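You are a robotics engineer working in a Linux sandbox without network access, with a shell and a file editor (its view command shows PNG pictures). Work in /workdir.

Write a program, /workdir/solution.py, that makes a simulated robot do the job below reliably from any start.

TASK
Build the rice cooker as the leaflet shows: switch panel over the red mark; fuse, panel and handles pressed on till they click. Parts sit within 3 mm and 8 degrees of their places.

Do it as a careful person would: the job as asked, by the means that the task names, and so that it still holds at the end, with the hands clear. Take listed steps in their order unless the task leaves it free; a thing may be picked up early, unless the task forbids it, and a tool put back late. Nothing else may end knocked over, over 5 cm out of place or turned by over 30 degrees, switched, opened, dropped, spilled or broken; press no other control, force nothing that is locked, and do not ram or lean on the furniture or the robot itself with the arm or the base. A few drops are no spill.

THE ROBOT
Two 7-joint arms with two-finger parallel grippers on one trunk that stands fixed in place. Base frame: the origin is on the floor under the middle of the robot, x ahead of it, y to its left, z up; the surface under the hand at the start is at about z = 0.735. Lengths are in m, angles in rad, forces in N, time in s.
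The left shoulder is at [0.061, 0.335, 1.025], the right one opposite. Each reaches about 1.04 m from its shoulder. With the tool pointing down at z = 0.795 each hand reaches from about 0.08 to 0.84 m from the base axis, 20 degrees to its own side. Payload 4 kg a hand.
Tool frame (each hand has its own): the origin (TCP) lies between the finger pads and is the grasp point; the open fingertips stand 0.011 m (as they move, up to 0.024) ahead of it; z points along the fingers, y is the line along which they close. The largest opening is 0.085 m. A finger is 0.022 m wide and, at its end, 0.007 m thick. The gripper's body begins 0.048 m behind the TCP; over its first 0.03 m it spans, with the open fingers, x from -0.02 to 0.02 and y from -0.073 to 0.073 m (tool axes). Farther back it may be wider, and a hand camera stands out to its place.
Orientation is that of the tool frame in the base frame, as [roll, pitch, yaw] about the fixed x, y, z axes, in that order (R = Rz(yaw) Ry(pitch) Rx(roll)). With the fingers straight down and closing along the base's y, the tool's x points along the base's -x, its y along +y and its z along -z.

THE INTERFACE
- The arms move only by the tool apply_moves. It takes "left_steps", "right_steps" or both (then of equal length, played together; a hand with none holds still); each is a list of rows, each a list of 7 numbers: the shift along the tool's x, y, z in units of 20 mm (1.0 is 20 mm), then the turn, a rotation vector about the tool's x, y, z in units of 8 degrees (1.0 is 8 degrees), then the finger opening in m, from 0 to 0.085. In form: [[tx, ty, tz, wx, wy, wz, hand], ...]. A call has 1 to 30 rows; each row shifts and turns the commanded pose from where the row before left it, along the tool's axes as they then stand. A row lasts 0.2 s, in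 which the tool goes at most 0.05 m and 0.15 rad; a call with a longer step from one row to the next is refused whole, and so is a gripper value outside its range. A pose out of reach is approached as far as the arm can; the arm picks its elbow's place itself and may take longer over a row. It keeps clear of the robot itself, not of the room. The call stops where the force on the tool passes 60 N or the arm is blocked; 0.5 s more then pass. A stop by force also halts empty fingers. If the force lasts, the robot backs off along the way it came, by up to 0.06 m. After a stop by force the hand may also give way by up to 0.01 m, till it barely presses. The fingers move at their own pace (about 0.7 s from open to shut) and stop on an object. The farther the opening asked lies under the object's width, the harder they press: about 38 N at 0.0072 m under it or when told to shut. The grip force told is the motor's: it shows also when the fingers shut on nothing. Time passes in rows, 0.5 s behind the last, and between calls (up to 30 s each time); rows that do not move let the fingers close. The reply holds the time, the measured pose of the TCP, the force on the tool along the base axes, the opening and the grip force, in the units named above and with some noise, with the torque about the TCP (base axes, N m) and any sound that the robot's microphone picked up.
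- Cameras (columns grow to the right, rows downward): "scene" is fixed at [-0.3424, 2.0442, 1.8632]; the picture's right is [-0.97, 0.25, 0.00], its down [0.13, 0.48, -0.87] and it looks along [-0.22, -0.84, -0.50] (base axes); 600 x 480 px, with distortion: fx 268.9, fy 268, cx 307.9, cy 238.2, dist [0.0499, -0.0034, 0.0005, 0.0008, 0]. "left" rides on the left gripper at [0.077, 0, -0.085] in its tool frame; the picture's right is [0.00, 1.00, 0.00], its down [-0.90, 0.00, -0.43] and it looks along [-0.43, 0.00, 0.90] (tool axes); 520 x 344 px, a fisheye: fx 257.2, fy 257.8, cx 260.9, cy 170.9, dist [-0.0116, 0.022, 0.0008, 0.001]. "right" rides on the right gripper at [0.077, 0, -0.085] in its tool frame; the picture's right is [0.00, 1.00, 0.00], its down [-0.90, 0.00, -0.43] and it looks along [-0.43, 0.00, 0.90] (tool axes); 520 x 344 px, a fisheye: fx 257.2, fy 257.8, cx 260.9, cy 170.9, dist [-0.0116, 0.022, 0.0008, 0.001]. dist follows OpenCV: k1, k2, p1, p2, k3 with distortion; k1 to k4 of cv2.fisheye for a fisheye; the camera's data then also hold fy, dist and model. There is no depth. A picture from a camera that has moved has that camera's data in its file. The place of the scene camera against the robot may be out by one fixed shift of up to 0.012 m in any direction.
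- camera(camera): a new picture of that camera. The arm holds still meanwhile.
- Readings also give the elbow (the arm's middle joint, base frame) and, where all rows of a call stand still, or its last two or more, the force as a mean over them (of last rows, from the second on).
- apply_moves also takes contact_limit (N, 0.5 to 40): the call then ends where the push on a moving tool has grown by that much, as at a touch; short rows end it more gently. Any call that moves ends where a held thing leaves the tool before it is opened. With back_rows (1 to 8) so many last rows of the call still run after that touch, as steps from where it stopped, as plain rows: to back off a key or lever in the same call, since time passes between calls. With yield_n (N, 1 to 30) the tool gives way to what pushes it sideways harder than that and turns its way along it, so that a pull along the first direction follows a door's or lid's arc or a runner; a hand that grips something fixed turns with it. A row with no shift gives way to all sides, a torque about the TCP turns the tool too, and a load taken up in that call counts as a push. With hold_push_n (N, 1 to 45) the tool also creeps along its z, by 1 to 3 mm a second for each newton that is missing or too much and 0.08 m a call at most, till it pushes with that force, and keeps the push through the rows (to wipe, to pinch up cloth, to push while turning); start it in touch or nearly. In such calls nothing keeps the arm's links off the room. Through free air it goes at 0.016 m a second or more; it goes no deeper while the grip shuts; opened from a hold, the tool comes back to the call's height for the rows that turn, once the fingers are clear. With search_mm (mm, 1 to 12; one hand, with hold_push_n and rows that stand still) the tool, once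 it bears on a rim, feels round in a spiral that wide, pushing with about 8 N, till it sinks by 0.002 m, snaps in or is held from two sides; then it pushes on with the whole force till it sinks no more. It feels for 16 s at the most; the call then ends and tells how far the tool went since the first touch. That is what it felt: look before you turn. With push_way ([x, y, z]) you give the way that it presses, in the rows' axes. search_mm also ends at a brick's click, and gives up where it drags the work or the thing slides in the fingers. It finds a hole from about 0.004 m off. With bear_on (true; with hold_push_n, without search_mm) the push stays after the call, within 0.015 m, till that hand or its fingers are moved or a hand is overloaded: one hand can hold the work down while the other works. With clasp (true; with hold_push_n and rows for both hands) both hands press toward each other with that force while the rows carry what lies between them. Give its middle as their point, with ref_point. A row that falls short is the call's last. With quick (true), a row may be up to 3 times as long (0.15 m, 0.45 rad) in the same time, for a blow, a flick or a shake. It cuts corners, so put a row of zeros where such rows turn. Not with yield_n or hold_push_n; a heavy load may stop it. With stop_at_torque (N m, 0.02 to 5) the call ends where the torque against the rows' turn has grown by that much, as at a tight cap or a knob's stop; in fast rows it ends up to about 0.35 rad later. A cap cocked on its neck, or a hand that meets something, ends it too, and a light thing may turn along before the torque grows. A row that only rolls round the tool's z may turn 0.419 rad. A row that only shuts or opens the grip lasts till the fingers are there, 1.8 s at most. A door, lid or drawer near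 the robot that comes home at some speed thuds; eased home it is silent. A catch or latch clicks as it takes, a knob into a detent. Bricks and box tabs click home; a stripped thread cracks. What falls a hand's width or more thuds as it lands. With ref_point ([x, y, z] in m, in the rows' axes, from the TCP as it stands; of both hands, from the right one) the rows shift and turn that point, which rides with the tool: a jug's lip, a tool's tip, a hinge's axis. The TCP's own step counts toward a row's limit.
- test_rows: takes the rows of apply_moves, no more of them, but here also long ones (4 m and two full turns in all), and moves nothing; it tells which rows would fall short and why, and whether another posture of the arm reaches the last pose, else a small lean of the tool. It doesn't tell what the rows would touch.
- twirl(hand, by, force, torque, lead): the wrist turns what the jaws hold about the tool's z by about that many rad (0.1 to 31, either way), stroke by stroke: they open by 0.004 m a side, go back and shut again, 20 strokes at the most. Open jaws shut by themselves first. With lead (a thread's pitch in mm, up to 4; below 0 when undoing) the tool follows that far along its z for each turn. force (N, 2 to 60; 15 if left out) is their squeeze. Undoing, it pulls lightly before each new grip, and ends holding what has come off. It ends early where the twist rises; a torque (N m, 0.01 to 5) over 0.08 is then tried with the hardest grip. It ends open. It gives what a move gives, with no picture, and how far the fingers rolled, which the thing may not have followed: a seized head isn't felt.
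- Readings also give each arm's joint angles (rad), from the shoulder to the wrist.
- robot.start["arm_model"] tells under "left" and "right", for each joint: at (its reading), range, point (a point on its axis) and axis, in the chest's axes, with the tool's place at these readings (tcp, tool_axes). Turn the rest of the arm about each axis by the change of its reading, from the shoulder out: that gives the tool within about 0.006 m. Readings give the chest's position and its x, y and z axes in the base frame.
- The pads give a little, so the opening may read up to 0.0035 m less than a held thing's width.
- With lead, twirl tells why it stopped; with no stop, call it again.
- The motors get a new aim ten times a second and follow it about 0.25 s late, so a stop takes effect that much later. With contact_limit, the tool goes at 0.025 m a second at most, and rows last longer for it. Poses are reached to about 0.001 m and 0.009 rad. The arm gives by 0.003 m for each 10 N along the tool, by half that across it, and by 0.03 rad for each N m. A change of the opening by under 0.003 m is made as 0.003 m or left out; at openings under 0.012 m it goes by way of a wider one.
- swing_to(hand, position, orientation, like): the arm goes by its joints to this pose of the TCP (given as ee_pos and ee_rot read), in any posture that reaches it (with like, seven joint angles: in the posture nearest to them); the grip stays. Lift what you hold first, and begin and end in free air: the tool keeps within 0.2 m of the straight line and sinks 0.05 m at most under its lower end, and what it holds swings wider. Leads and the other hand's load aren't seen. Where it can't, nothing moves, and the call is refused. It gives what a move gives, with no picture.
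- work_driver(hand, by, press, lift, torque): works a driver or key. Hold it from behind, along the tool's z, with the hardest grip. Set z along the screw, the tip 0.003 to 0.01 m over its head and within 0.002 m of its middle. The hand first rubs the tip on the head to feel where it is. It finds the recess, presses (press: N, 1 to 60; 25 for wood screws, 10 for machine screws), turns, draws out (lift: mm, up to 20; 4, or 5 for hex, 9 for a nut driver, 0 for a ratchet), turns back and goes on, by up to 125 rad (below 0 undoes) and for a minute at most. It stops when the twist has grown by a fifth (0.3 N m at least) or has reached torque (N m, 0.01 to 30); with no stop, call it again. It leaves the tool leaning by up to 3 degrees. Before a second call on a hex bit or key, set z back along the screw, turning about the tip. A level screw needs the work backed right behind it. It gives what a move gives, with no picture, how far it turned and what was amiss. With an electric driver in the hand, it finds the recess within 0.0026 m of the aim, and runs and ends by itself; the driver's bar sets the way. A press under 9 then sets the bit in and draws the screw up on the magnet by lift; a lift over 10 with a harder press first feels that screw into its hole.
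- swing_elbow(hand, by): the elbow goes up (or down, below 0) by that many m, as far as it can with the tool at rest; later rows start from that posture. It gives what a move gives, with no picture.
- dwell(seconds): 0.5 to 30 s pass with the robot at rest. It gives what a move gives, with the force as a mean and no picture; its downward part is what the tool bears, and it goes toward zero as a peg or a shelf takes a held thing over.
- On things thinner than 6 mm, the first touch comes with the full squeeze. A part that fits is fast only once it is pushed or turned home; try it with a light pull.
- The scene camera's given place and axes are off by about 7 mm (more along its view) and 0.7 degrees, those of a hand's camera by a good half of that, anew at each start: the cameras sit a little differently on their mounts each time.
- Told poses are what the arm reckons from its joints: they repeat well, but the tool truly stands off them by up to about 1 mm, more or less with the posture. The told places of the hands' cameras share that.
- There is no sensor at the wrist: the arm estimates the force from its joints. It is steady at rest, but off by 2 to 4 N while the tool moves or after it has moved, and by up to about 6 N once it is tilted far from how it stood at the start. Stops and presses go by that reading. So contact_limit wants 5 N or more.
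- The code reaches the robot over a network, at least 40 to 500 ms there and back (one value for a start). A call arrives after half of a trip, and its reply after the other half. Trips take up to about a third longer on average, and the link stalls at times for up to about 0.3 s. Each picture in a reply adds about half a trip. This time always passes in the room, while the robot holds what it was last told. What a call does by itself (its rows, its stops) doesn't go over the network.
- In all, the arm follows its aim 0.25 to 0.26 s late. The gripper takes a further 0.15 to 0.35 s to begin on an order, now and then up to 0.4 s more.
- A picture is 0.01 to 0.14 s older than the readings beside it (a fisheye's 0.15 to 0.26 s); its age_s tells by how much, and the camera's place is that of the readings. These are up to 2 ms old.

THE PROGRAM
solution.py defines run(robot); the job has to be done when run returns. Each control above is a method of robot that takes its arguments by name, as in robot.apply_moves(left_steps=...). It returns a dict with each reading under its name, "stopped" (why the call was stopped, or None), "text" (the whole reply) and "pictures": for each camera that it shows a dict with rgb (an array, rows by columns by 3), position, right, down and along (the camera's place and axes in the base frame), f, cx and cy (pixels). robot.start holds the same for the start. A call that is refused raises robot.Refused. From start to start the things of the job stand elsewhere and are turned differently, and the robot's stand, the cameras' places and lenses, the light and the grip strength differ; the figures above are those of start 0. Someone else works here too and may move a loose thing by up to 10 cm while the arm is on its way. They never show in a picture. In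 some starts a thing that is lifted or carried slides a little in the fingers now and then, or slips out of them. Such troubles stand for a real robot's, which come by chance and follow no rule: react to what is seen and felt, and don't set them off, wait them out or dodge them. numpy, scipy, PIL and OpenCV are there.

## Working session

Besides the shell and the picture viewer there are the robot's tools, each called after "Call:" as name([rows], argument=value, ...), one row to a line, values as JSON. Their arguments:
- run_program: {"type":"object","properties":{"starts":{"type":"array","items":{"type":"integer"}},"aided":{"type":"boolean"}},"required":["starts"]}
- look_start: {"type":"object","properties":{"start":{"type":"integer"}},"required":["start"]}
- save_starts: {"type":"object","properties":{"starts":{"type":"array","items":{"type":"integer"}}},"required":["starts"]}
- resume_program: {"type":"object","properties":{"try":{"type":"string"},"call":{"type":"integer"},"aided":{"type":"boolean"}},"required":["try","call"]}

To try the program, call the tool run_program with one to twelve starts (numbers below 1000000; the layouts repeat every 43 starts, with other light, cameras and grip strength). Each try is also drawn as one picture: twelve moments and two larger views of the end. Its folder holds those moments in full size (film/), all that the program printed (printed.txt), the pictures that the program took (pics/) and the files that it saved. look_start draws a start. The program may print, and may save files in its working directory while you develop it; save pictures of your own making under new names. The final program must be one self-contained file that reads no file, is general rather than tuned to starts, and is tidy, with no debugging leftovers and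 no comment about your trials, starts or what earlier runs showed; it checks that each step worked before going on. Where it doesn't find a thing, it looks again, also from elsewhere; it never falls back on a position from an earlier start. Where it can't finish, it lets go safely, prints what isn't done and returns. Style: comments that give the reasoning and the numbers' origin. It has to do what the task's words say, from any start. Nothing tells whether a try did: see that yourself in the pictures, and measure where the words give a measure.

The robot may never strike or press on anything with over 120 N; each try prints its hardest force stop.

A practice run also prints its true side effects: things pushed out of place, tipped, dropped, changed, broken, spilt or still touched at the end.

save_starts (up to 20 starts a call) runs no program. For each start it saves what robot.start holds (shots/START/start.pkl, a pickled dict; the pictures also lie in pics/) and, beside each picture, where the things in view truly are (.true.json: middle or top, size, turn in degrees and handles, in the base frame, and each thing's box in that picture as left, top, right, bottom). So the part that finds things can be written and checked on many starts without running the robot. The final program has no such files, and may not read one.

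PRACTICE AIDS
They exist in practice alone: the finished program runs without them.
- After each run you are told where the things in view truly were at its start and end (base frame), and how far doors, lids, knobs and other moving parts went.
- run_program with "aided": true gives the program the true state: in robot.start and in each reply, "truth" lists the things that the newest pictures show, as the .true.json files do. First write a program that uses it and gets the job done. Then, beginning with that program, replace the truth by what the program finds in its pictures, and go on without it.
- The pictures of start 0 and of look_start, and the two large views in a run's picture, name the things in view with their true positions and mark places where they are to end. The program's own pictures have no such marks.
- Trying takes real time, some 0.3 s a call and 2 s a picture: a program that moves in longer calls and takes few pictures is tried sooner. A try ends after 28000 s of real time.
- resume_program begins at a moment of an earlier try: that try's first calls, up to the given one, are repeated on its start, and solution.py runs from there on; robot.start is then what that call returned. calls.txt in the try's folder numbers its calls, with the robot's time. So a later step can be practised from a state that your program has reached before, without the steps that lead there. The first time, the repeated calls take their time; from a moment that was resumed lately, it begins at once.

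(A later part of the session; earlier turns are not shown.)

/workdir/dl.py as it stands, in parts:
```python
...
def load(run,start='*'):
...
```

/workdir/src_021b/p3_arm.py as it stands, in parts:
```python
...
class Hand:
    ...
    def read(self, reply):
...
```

```bash
cd /workdir && cat src/p3_arm.py src/dev.py
```

```text
# ---------------------------------------------------------------- arms

OPEN = 85 * MM
STRETCH = 0.725         # shoulder to wrist: 10 mm short of a straight arm
FOLDED = 0.315          # the same with the elbow 0.2 rad short of its limit
PACE, TURNING = 45 * MM, 0.14                 # a row may take 50 mm and 0.15 rad
TOUCH = 6               # N: the least contact that the arm tells from its own motion
FINGERS_DOWN = np.diag([-1.0, 1, -1])


def tool_axes(heading, lean=(0, 0, 0)):
    """Fingers down with the camera facing along the heading, then leant by a level turn."""
    return turn(lean) @ turn(heading * Z) @ FINGERS_DOWN


def heading_and_lean(pose):
    hinge = np.cross(-Z, pose[:3, 2])
    lean = unit(hinge) * np.arctan2(np.linalg.norm(hinge), -pose[2, 2])
    level = turn(-lean) @ pose[:3, :3] @ FINGERS_DOWN
    return np.arctan2(level[1, 0], level[0, 0]), lean


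def glide(start, end, laps=0, pace=PACE):
    """Poses, one a row, on the straight line; laps adds whole turns to the shortest turn."""
    (heading, lean), (last_heading, last_lean) = heading_and_lean(start), heading_and_lean(end)
    swing = (last_heading - heading + np.pi) % (2 * np.pi) - np.pi + 2 * np.pi * laps
    shift, tip = end[:3, 3] - start[:3, 3], last_lean - lean
    count = 1 + int(max(np.linalg.norm(shift) / pace, (abs(swing) + np.linalg.norm(tip)) / TURNING))
    return [frame(start[:3, 3] + share * shift, tool_axes(heading + share * swing, lean + share * tip))
            for share in np.arange(1, count + 1) / count]


class Chain:
    """The joints of one arm, from the robot's own model of it."""

    def __init__(self, model, chest):
        self.zero, self.limits = np.array(model["at"]), np.array(model["range"])
        self.axes = unit(np.array(model["axis"]) @ chest[:3, :3].T)
        self.points = carry(chest, np.array(model["point"]))
        self.tool = chest @ frame(
            model["tcp"], Rotation.from_matrix(np.transpose(model["tool_axes"])).as_matrix())
        self.shoulder = self.points[1]
        self.upper_arm, self.forearm = np.linalg.norm(self.points[[3, 5]] - self.points[[1, 3]], axis=1)
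        # A straight wrist loses a way of turning, so it keeps to the side that it is bent to.
        self.limits[5, int(self.zero[5] < 0)] = 0

    def forward(self, angles):
        """The tool's pose, and a point and the direction of each joint's axis."""
        rotation, shift, points, axes = np.eye(3), np.zeros(3), [], []
        for axis, point, change in zip(self.axes, self.points, angles - self.zero):
            points.append(rotation @ point + shift)
            axes.append(rotation @ axis)
            rotation = rotation @ turn(axis * change)
            shift = points[-1] - rotation @ point
        return frame(shift, rotation) @ self.tool, np.array(points), np.array(axes)

    def follow(self, angles, poses, spare):
        """The joint angles and elbow places on the way through these poses, or None where a
        joint gets nearer to its limit than spare. Like the robot, it moves the joints least."""
        least = np.minimum(self.limits[:, 0] + spare, angles - 0.01)
        most = np.maximum(self.limits[:, 1] - spare, angles + 0.01)
        elbows = []
        for pose in poses:
            for _ in range(2):
                tool, points, axes = self.forward(angles)
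                miss = np.r_[pose[:3, 3] - tool[:3, 3],
                             cv2.Rodrigues(pose[:3, :3] @ tool[:3, :3].T)[0][:, 0]]
                rates = np.c_[np.cross(axes, tool[:3, 3] - points), axes]
                angles = angles + rates @ np.linalg.solve(rates.T @ rates + 1e-4 * np.eye(6), miss)
            if np.any(angles < least) or np.any(angles > most):
                return None
            elbows.append(points[3])
        return angles, np.array(elbows)

    def wrist(self, poses):
        """The way from the shoulder to the wrist."""
        return poses[..., :3, 3] - WRIST * poses[..., :3, 2] - self.shoulder

    def leeway(self, poses):
        """How far the arm, elbow up, is from too straight or too folded at each of these poses.
        The wrist's bend has to lie between 0.3 and 1.85 rad; a radian of it counts as 0.15 m."""
        along, length = unit(self.wrist(poses)), np.linalg.norm(self.wrist(poses), axis=-1)
        droop = np.arccos(np.clip((self.forearm ** 2 + length ** 2 - self.upper_arm ** 2)
                                  / (2 * self.forearm * length), -1, 1))[..., None]
        forearm = np.cos(droop) * along - np.sin(droop) * unit(Z - along * along[..., 2:])
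        bend = np.arccos(np.clip((forearm * poses[..., :3, 2]).sum(-1), -1, 1))
        return np.min([STRETCH - length, length - FOLDED, 0.15 * (bend - 0.3), 0.15 * (1.85 - bend)], axis=0)

    def drawn_in(self, pose):
        """The pose, shifted level toward the shoulder as far as is needed to reach it."""
        out = self.wrist(pose)
        excess = np.linalg.norm(out[:2]) - np.sqrt(max(STRETCH ** 2 - out[2] ** 2, 0))
        return frame(-max(excess, 0) * unit(out * (1, 1, 0))) @ pose


class Hand:
    """One arm with its gripper and camera."""

    def __init__(self, robot, side):
        self.robot, self.side, self.eye = robot, side, Eye()
        start = robot.start
        self.chain = Chain(start["arm_model"][side],
                           frame(start["chest position"], np.transpose(start["chest axes"])))
        # What it carries, that thing's pose in the tool, its width there, and where it was taken.
        self.load = self.hold = self.width = self.origin = None
        self.clicked = False
        self.read(start)
        self.aim, self.asked = self.pose, OPEN
        self.shot = Shot(start["pictures"][side], self.eye, OPEN)

    def read(self, reply):
        def own(name):
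            return np.array(reply[f"{self.side}_{name}"])

        self.pose = frame(own("ee_pos"), Rotation.from_euler("xyz", own("ee_rot")).as_matrix())
        self.angles, self.opening, self.stopped = own("joint angles"), float(own("opening")), reply["stopped"]
        self.clicked |= any(sound in reply.get("heard", "") for sound in ("snap", "click"))
        if self.load:
            self.load.pose = self.pose @ self.hold

    def _send(self, poses, **options):
        """One call that goes through the poses, one a row."""
        rows = []
        for before, after in zip([self.aim] + poses, poses):
            step = inverse(before) @ after
            rows.append([*(step[:3, 3] / (20 * MM)).tolist(),
                         *(turn_vector(step[:3, :3]) / (8 * DEG)).tolist(), float(self.asked)])
        self.read(self.robot.apply_moves(**{f"{self.side}_steps": rows}, **options))
        self.aim = self.pose if self.stopped else poses[-1]
        if self.load and not self.holds():
            raise Trouble(f"the {self.load.kind.name} has slipped out of the fingers")

    def holds(self):
        """Whether the fingers stand as far apart as their load is wide."""
        return abs(self.opening - self.width) < 3 * MM

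    def play(self, poses):
        """Go through the poses in free air."""
        for first in range(0, len(poses), 30):
            self._send(poses[first:first + 30])
            if self.stopped:
                raise Trouble(f"the {self.side} hand was {self.stopped}")
            # Rows count from the commanded pose, which the arm trails by up to 0.5 mm. So the
            # aim is kept by reckoning, and only drawn toward the readings.
            trail = self.pose[:3, 3] - self.aim[:3, 3]
            trust = 1 if np.linalg.norm(trail) > 1.5 * MM else 0.25
            twist = turn_vector(self.pose[:3, :3] @ self.aim[:3, :3].T)
            self.aim = nudged(self.aim, trust * np.r_[trail, twist], np.eye(3), self.aim[:3, 3])

    def ease_to(self, pose, pace=8 * MM):
        """A slow straight move with two rows of rest, that ends within 0.3 mm."""
        self.play(glide(self.aim, pose, pace=pace) + [pose, pose])

    def sink_to(self, height, pace):
        """Go straight down to this height, or to the first touch; it ends without pressing.
        Feeling moves come out up to 5 % long or short, so each stretch starts from the reading."""
        line = self.aim
        while True:
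            poses = glide(self.aim, raised(line, height - line[2, 3]), pace=pace)
            self._send(poses[:30], contact_limit=TOUCH)
            self.aim = raised(line, self.pose[2, 3] - line[2, 3])
            if self.stopped:
                return
            if len(poses) <= 30:
                break
        if self.pose[2, 3] > height + MM:
            self._send([raised(self.aim, self.pose[2, 3] - height - 0.5 * MM)])
            self.aim = raised(line, self.pose[2, 3] - line[2, 3])

    def push(self, force, **search):
        """Press straight down with this force for some seconds; the push ends with the call."""
        self._send([self.aim] * 8, hold_push_n=force, push_way=(-self.aim[2, :3]).tolist(), **search)
        self.aim = self.pose

    def grip(self, opening):
        self.asked = np.clip(opening, 0, OPEN)
        self._send([self.aim] * 2)

    def lift_elbow(self):
        """The elbow creeps sideways from move to move; at its highest it is clear of the wall."""
        elbow, wrist = self.chain.forward(self.angles)[1][[3, 5]] - self.chain.shoulder
        if abs(elbow @ unit(np.cross(wrist, Z))) > 60 * MM:
            self.read(self.robot.swing_elbow(hand=self.side, by=0.2))
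            self.aim = self.pose

    def look(self):
        self.shot = Shot(self.robot.camera(camera=self.side)["pictures"][self.side], self.eye, self.opening)
        return self.shot


# ================================================================ development hooks (not in the final file)
import pickle, traceback, time
LOG = []
NOTES = []
NAMES = {'rice cooker base': BASE, 'ceramic post': POST, 'switch arm': LEVER, 'sensor spring': SPRING,
         'heating plate': PLATE, 'pot sensor': SENSOR, 'rice cooker shell': SHELL, 'inner pot': POT,
         'rice cooker lid': LID, 'thermal fuse': FUSE, 'switch panel': PANEL, 'side handle': HANDLE}


class Spy:
    def __init__(self, robot):
        self._robot, self.start, self.Refused = robot, robot.start, robot.Refused
        self.calls = 0
        self.last = robot.start
        self.now = robot.start.get("time_s", 0)
        self.truth = robot.start.get("truth") or []
        LOG.append(("start", {}, robot.start))

    def __getattr__(self, name):
        def call(**kw):
            reply = getattr(self._robot, name)(**kw)
            self.calls += 1
            self.last = reply
            self.now = reply.get("time_s", self.now)
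            if name == "camera":
                self.truth = reply.get("truth") or []
            LOG.append((name, kw, reply))
            extra = {k: v for k, v in reply.items() if k not in KNOWN and not k.startswith(("left", "right", "chest", "stopped in"))}
            why = reply.get("stopped") or ""
            if why and "changed by as much" not in why:
                extra["open"] = reply.get("left_opening"), reply.get("right_opening")
            if "changed by as much as was asked" in why:
                why = ""
            if extra or why:
                print(f"    [{self.calls}] {name}", why, extra or "")
            return reply
        return call


KNOWN = {"stopped", "text", "time_s", "truth", "pictures", "taken"}


def against_truth(thing, axes=np.eye(3)):
    kind = thing.kind
    centre = carry(thing.pose, (kind.low + kind.high) / 2)
    same = [t for t in SPY.truth if NAMES.get(t["name"]) is kind]
    if not same:
        return ""
    t = min(same, key=lambda t: np.linalg.norm(t["centre"] - centre))
    return f"| t-e {np.round((t['centre'] - centre) @ axes / MM, 1)} tilt {t['tilt']}"


def faces_truth(thing):
    for t in SPY.truth:
        if NAMES.get(t["name"]) is thing.kind:
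            axes = turn(t["yaw"] * DEG * Z) @ turn(t["tilt"] * DEG * X)
            return f"z agree {axes[:, 2] @ thing.pose[:3, 2]:.1f} y agree {axes[:, 1] @ thing.pose[:3, 1]:.1f}"


def found_note(thing, share):
    if JOB.rounds > 1 or share < 0.6:
        print(f"  found {thing.kind.name} {share:.2f}", np.round(thing.middle / MM), np.round(thing.pose[2, :3]))


def note(tag, thing, fit, before, shot, axes=np.eye(3)):
    move = (thing.middle - carry(before, thing.kind.middle)) @ axes / MM
    twist = turn_vector(thing.pose[:3, :3] @ before[:3, :3].T) @ axes / DEG
    print(f"  [{SPY.calls}] {tag} {thing.kind.name.split()[-1]} {fit.share:.2f}/{fit.count} d{np.round(move, 1)} r{np.round(twist, 1)}",
          against_truth(thing, axes))
    NOTES.append((SPY.calls, tag, thing.kind.name, thing.pose, before, shot.eye.error,
                  [(t.kind.name, t.pose) for t in JOB.bench.things if t is not thing], shot.eye.gain, tuple(fit)))


def tell(move, final):
    thing = move.thing
    pick, put = thing.pose @ move.grip.pose, move.goal @ move.grip.pose
    (h0, l0), (h1, l1) = heading_and_lean(pick), heading_and_lean(put)
    print(f"[{SPY.calls}] t={SPY.now:.0f} {thing.kind.name} {'SEAT' if final else 'down'} {move.hand.side} w{move.grip.width / MM:.0f}",
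          np.round(thing.middle / MM), f"h{h0 / DEG:.0f} l{np.linalg.norm(l0) / DEG:.0f} ->", np.round(move.goal[:3, 3] / MM),
          f"h{h1 / DEG:.0f} l{np.linalg.norm(l1) / DEG:.0f}")


SNAPS = {}
RESUME = None


def snapshot(job, step):
    things = job.bench.things
    SNAPS[SPY.calls] = dict(
        step=[s is step for s in STEPS].index(True), mat=job.bench.mat, start={k: v for k, v in FIRST.items() if k != "truth"}, rounds=job.rounds,
        things=[(t.kind.name, t.pose, things.index(t.host) if t.host else None, STEPS.index(t.step) if t.step else None, t.faces_known) for t in things],
        hands=[(h.aim, h.asked, h.eye.error, h.eye.gain, h.pose, h.angles, h.opening) for h in job.hands])


def restore(robot, snap):
    global JOB, FIRST
    FIRST = robot.start = snap["start"]
    job = Job(robot)
    kinds = {k.name: k for k in COUNTS}
    job.bench.furnish(snap["mat"])
    job.rounds = snap["rounds"]
    job.bench.things[:] = [Thing(kinds[t[0]], t[1]) for t in snap["things"]]
    for kind in (BASE, SHELL, None):
      for thing, (_, pose, host, step, known) in zip(job.bench.things, snap["things"]):
        if kind in (None, thing.kind):
            thing.host = None if host is None else job.bench.things[host]
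            thing.pose, thing.step, thing.faces_known = pose, None if step is None else STEPS[step], known
    for h, values in zip(job.hands, snap["hands"]):
        h.aim, h.asked, h.eye.error, h.eye.gain, h.pose, h.angles, h.opening = values
    return job, STEPS[snap["step"]:]


def experiment(job, steps):
    job.build((Trouble,))
    job.withdraw((Trouble,))


_run = run
_init = Job.__init__


def _new_init(self, robot):
    global JOB
    JOB = self
    _init(self, robot)


Job.__init__ = _new_init


def run(robot):
    global SPY
    global FIRST
    SPY = Spy(robot)
    FIRST = robot.start
    np.set_printoptions(precision=4, suppress=True, linewidth=200)
    import builtins
    out = open("dev.txt", "w")
    real = builtins.print
    globals()["print"] = lambda *a, **k: (real(*a, **k, file=out), out.flush())
    try:
        if RESUME:
            SPY.calls = RESUME[1]
            experiment(*restore(SPY, pickle.load(open(f"/workdir/runs/{RESUME[0]}/snaps.pkl", "rb"))[RESUME[1]]))
        else:
            _run(SPY)
    except Exception:
        print(traceback.format_exc())
        real(traceback.format_exc()[-200:])
    real("end", SPY.calls, round(SPY.now), "left", len(JOB.steps_left()))
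    with open("log.pkl", "wb") as f:
        pickle.dump(LOG, f)
    with open("notes.pkl", "wb") as f:
        pickle.dump(NOTES, f)
    with open("snaps.pkl", "wb") as f:
        pickle.dump(SNAPS, f)
```

View /workdir/v/a.png

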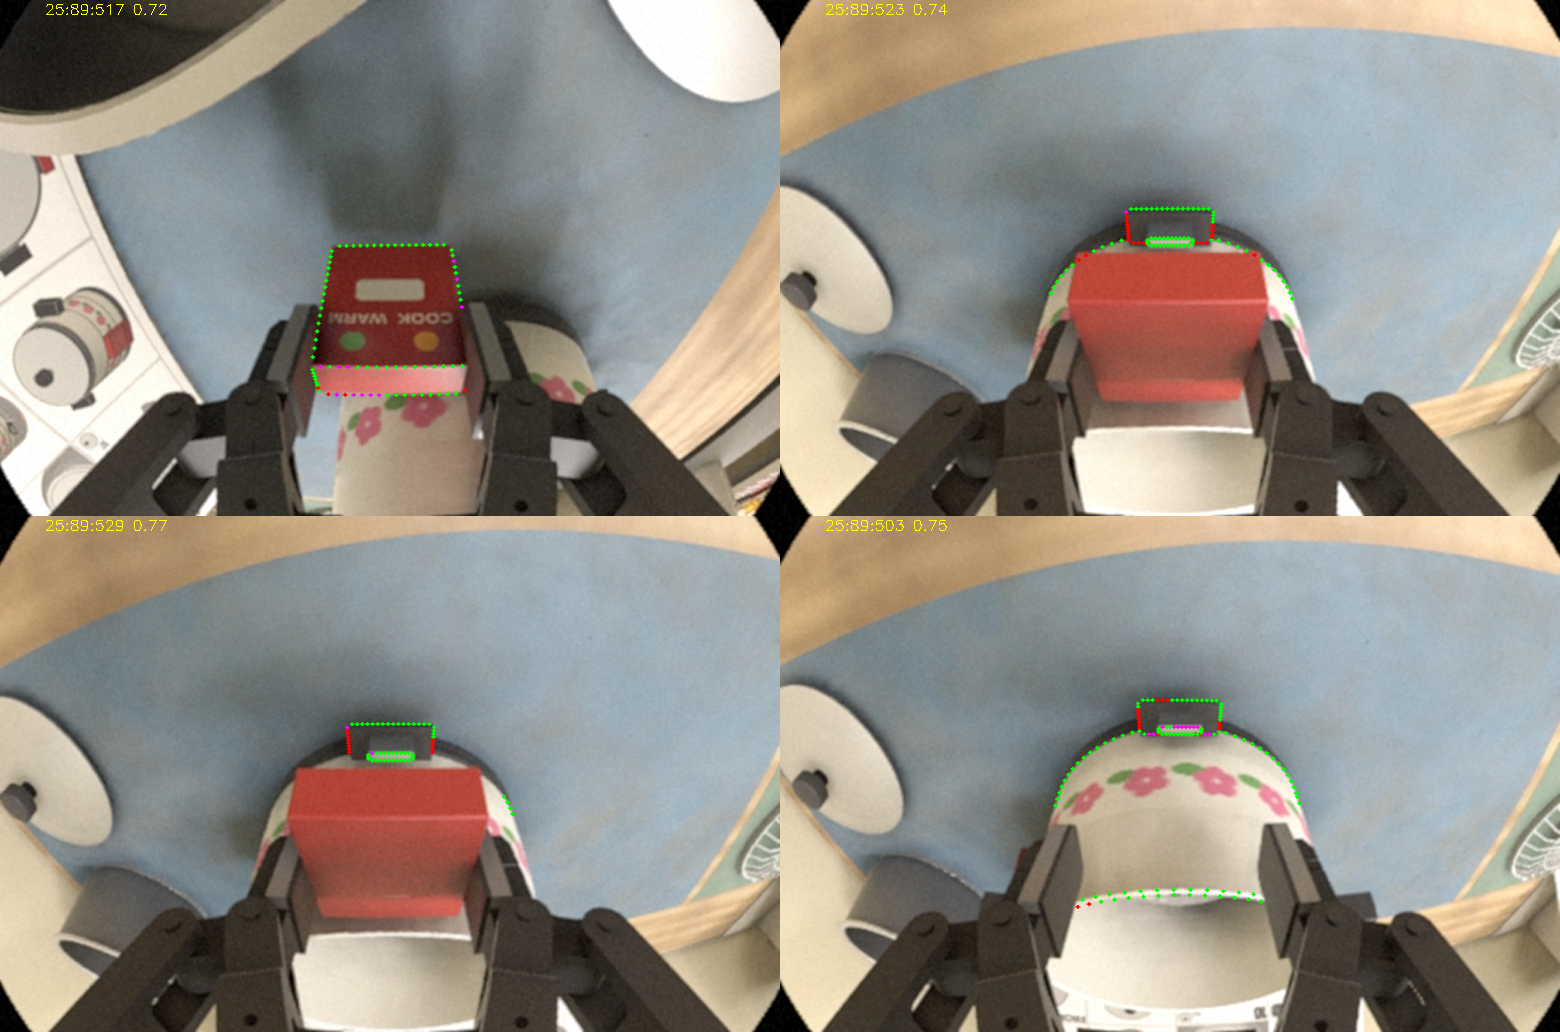

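```bash
cd /workdir && cat > t46.py <<'E'
import pickle,sys,numpy as np
run,st,a,b=sys.argv[1],sys.argv[2],int(sys.argv[3]),int(sys.argv[4]); name=sys.argv[5]
L=pickle.load(open(f'runs/{int(run):03d}_start{st}/log.pkl','rb'))
for i in range(a,b+1):
    n,kw,r=L[i]
    for t in r.get('truth') or []:
        if name in t['name']: print(i,n,round(r['time_s'],1),np.round(np.array(t['centre'])*1000,1),t['yaw'],t['tilt'])
E
python t46.py 25 89 514 530 panel; python t46.py 25 89 514 530 shell
```

```text
514 apply_moves 939.9 [ 658. -202.  763.] 2.0 0
515 apply_moves 941.6 [ 658. -202.  763.] 2.0 0
516 apply_moves 944.0 [ 658. -202.  783.] 2.0 0
514 apply_moves 939.9 [597. -79. 801.] -96.0 0
515 apply_moves 941.6 [597. -79. 801.] -96.0 0
516 apply_moves 944.0 [597. -79. 801.] -96.0 0Traceback (most recent call last):
  File "/workdir/t46.py", line 7, in <module>
    if name in t['name']: print(i,n,round(r['time_s'],1),np.round(np.array(t['centre'])*1000,1),t['yaw'],t['tilt'])
                                          ~^^^^^^^^^^
KeyError: 'time_s'
Traceback (most recent call last):
  File "/workdir/t46.py", line 7, in <module>
    if name in t['name']: print(i,n,round(r['time_s'],1),np.round(np.array(t['centre'])*1000,1),t['yaw'],t['tilt'])
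                                          ~^^^^^^^^^^
KeyError: 'time_s'
```

```bash
cd /workdir && sed -i "s/round(r\['time_s'\],1)/round(r.get('time_s',0),1)/" t46.py && python t46.py 25 89 514 530 panel; python t46.py 25 89 514 530 shell;  python t46.py 25 89 495 512 shell
```

```text
514 apply_moves 939.9 [ 658. -202.  763.] 2.0 0
515 apply_moves 941.6 [ 658. -202.  763.] 2.0 0
516 apply_moves 944.0 [ 658. -202.  783.] 2.0 0
517 camera 0 [ 658. -202.  783.] 2.0 0
518 apply_moves 945.9 [ 657. -202.  903.] 2.0 0
519 apply_moves 952.6 [540. -93. 897.] -139.0 9
520 apply_moves 954.6 [518. -70. 898.] -97.0 6
521 apply_moves 956.4 [500. -68. 837.] -97.0 83
522 apply_moves 957.8 [502. -67. 840.] -96.0 84
523 camera 0 [502. -67. 840.] -96.0 84
524 apply_moves 959.8 [508. -68. 835.] -97.0 84
525 apply_moves 961.7 [507. -68. 831.] -97.0 84
526 apply_moves 963.2 [508. -68. 834.] -97.0 84
527 apply_moves 965.0 [508. -68. 842.] -97.0 84
528 apply_moves 966.4 [508. -68. 841.] -97.0 84
529 camera 0 [508. -68. 841.] -97.0 84
530 apply_moves 968.3 [512. -69. 834.] -97.0 84
514 apply_moves 939.9 [597. -79. 801.] -96.0 0
515 apply_moves 941.6 [597. -79. 801.] -96.0 0
516 apply_moves 944.0 [597. -79. 801.] -96.0 0
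517 camera 0 [597. -79. 801.] -96.0 0
518 apply_moves 945.9 [597. -79. 801.] -96.0 0
519 apply_moves 952.6 [597. -79. 801.] -96.0 0
520 apply_moves 954.6 [597. -79. 801.] -96.0 0
521 apply_moves 956.4 [599. -80. 801.] -97.0 0
522 apply_moves 957.8 [600. -79. 803.] -97.0 1
523 camera 0 [600. -79. 803.] -97.0 1
524 apply_moves 959.8 [607. -80. 802.] -97.0 0
525 apply_moves 961.7 [606. -80. 801.] -97.0 0
526 apply_moves 963.2 [607. -81. 802.] -97.0 0
527 apply_moves 965.0 [607. -81. 802.] -97.0 1
528 apply_moves 966.4 [607. -80. 801.] -97.0 0
529 camera 0 [607. -80. 801.] -97.0 0
530 apply_moves 968.3 [611. -81. 801.] -97.0 0
495 apply_moves 912.7 [597. -79. 801.] -96.0 0
496 apply_moves 914.7 [597. -79. 801.] -96.0 0
497 apply_moves 915.6 [597. -79. 801.] -96.0 0
498 camera 0 [597. -79. 801.] -96.0 0
499 apply_moves 917.0 [597. -79. 801.] -96.0 0
500 apply_moves 918.0 [597. -79. 801.] -96.0 0
501 apply_moves 919.0 [597. -79. 801.] -96.0 0
502 apply_moves 920.1 [597. -79. 801.] -96.0 0
503 camera 0 [597. -79. 801.] -96.0 0
504 apply_moves 921.7 [597. -79. 801.] -96.0 0
505 apply_moves 928.6 [597. -79. 801.] -96.0 0
506 apply_moves 930.6 [597. -79. 801.] -96.0 0
507 apply_moves 931.5 [597. -79. 801.] -96.0 0
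508 camera 0 [597. -79. 801.] -96.0 0
509 apply_moves 932.9 [597. -79. 801.] -96.0 0
510 apply_moves 933.8 [597. -79. 801.] -96.0 0
511 apply_moves 935.0 [597. -79. 801.] -96.0 0
512 camera 0 [597. -79. 801.] -96.0 0
```

```bash
cd /workdir && cat > t47.py <<'E'
import glob,re,numpy as np
for f in sorted(glob.glob('runs/0[12]*_start*/dev.txt')):
    seen=None
    lines=open(f).read().split('\n')
    head=''
    for l in lines:
        if l.startswith('['): head=l;first=None
        m=re.match(r'\s+\[(\d+)\] load (\w+) ([\d.]+)/(\d+).*t-e \[(.*)\] tilt (\d+)',l)
        if m:
            te=np.array([float(x) for x in m.group(5).split()]);tilt=int(m.group(6))
            if first is None: first=(te,tilt)
            if m.group(2) in('plate','shell','pot','lid'): continue
            down='down' in head
            if (np.abs(te-first[0]).max()>2.5 or abs(te[2])>2.5 or (not down and tilt>2)) and seen!=head:
                seen=head;print(f[5:-8],m.group(1),m.group(2),'down' if down else 'SEAT',re.findall(r' l(\d+)',head),m.group(3),first[0],te,tilt)
E
python t47.py
```

```text
017_start2 88 post SEAT ['7', '7'] 0.49 [ 1.7 -0.7  2.9] [ 1.7 -0.7  2.9] 0
017_start3 171 fuse SEAT ['0', '0'] 0.73 [ 1.2  0.1 -1.5] [ 0.9 -1.  -2.1] 3
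017_start3 243 arm SEAT ['0', '0'] 0.62 [-0.5 -0.4 -1. ] [-0.7  0.   1.6] 0
017_start3 326 arm SEAT ['0', '0'] 0.73 [-0.6 -0.4 -1.3] [-0.8 -0.2  1.8] 0
017_start5 210 arm SEAT ['0', '0'] 0.74 [-3.1  0.9  1.5] [ 0.  -0.8  1.6] 0
017_start6 468 panel SEAT ['7', '7'] 0.58 [ 0.  -0.4 -0.2] [-0.7 -0.5 -4.6] 1
018_start1 377 handle SEAT ['14', '14'] 0.22 [ 2.4 -1.   0.9] [0.8 0.4 1.5] 3
018_start10 198 arm SEAT ['0', '0'] 0.65 [-1.   1.3 -0.1] [-0.  -1.6  0.6] 0
018_start13 160 panel down ['28', '28'] 0.29 [0.6 1.3 0.5] [1.8 0.7 3. ] 90
018_start13 537 panel SEAT ['7', '7'] 0.16 [ 1.4 -1.1  0.6] [ 0.7 -0.5  3.2] 1
018_start9 119 fuse down ['45', '45'] 0.43 [ 2.2  1.1 -1. ] [ 3.6  2.  -2.8] 1
019_start11 228 arm down ['14', '14'] 0.46 [-0.4 -2.4  0. ] [-1.   0.4  1.3] 2
019_start11 592 panel SEAT ['7', '7'] 0.67 [-0.6 -0.7 -0.1] [-1.7  1.9  0.7] 0
019_start7 180 arm SEAT ['0', '0'] 0.43 [-0.2 -0.3 -0.4] [-0.5  0.1  2.3] 0
019_start7 419 panel SEAT ['7', '7'] 0.21 [ 1.2 -0.2 -0.1] [ 1.9 -0.2  9.1] 1
019_start9 120 fuse down ['45', '45'] 0.57 [ 0.9  1.3 -0.5] [ 1.6  2.  -2.8] 1
019_start9 427 handle SEAT ['21', '21'] 0.49 [-2.7 -1.  -1.3] [ 1.4 -1.3 -0.1] 0
020_start13 150 panel down ['28', '28'] 0.21 [4.5 1.8 6.8] [4.5 1.8 6.8] 92
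021_start44 381 handle down ['14', '14'] 0.70 [ 1.9  0.7 -3.1] [ 1.9  0.7 -3.1] 7
021_start45 369 sensor SEAT ['0', '0'] 0.33 [ 0.2 -0.5  0.2] [ 0.2 -0.5  0.2] 180
021_start47 512 handle SEAT ['7', '7'] 0.50 [ 0.4 -0.7  0.1] [ 0.7 -0.2 -1. ] 5
021_start51 465 handle SEAT ['7', '7'] 0.39 [ 3.  -1.1  0.8] [ 0.4 -0.5 -0.5] 0
021_start53 205 arm SEAT ['0', '0'] 0.76 [-1.1 -1.1  0.2] [1.5 0.4 0.3] 1
021_start61 380 sensor SEAT ['7', '7'] 0.48 [ 0.7  0.4 -0.6] [ 0.7  0.4 -0.6] 180
024_start102 273 arm SEAT ['0', '0'] 0.59 [ 0.9 -0.5  0.4] [ 0.9 -0.5  0.4] 180
024_start102 504 handle SEAT ['7', '7'] 0.31 [ 0.5  0.2 -0.5] [ 0.4 -0.   0.9] 4
024_start86 190 fuse SEAT ['0', '0'] 0.63 [ 0.7  0.5 -0.6] [0.4 0.7 2.2] 0
024_start86 631 panel SEAT ['7', '7'] 0.32 [-0.7  0.8 -0.7] [-0.7  1.2  3.6] 1
024_start88 141 fuse down ['40', '50'] 0.63 [ 2.4  1.  -1.9] [ 2.6 -0.2  1. ] 1
024_start89 472 panel SEAT ['14', '14'] 0.38 [ 1.8 -0.4 -0.6] [ 3.  -0.6  4.7] 1
024_start91 278 arm SEAT ['0', '0'] 0.81 [2.7 1.7 0.5] [2.7 1.7 0.5] 180
024_start91 657 panel SEAT ['7', '7'] 0.28 [-2.4  0.6  1. ] [-0.  -0.8  3.3] 0
024_start92 69 post down ['45', '45'] 0.43 [-1.3 -0.4 -2.7] [-1.3 -0.4 -2.7] 90
024_start92 543 handle down ['14', '14'] 0.04 [-10.1   0.4  -3. ] [-10.1   0.4  -3. ] 180
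024_start92 568 handle down ['40', '50'] 0.82 [ 4.6  0.4 -4.2] [ 4.6  0.4 -4.2] 180
024_start92 591 handle down ['40', '50'] 0.73 [ 3.3  0.7 -3.7] [ 3.3  0.7 -3.7] 90
024_start92 742 panel SEAT ['7', '7'] 0.59 [ 2.3  0.3 -0.8] [-0.5  0.1 -0.7] 0
024_start97 614 panel down ['0', '0'] 0.18 [ 0.8 -0.5  0.6] [1.2 0.4 5.6] 90
025_start89 523 panel SEAT ['14', '14'] 0.25 [ 0.9 -1.  -0.3] [  6.3   0.  -23.5] 84
025_start96 211 arm SEAT ['0', '0'] 0.72 [-0.7  2.9 -0.1] [ 0.5 -1.8  0.5] 0
025_start96 297 spring SEAT ['0', '0'] 0.35 [ 3.  -0.5 -1.8] [ 3.  -0.5 -1.8] 91
025_start96 437 spring SEAT ['14', '14'] 0.71 [ 2.8  1.5 -1.6] [ 2.8  1.5 -1.6] 89
025_start96 581 spring down ['45', '45'] 0.25 [-11.1   0.8  15.3] [-11.1   0.8  15.3] 90
```

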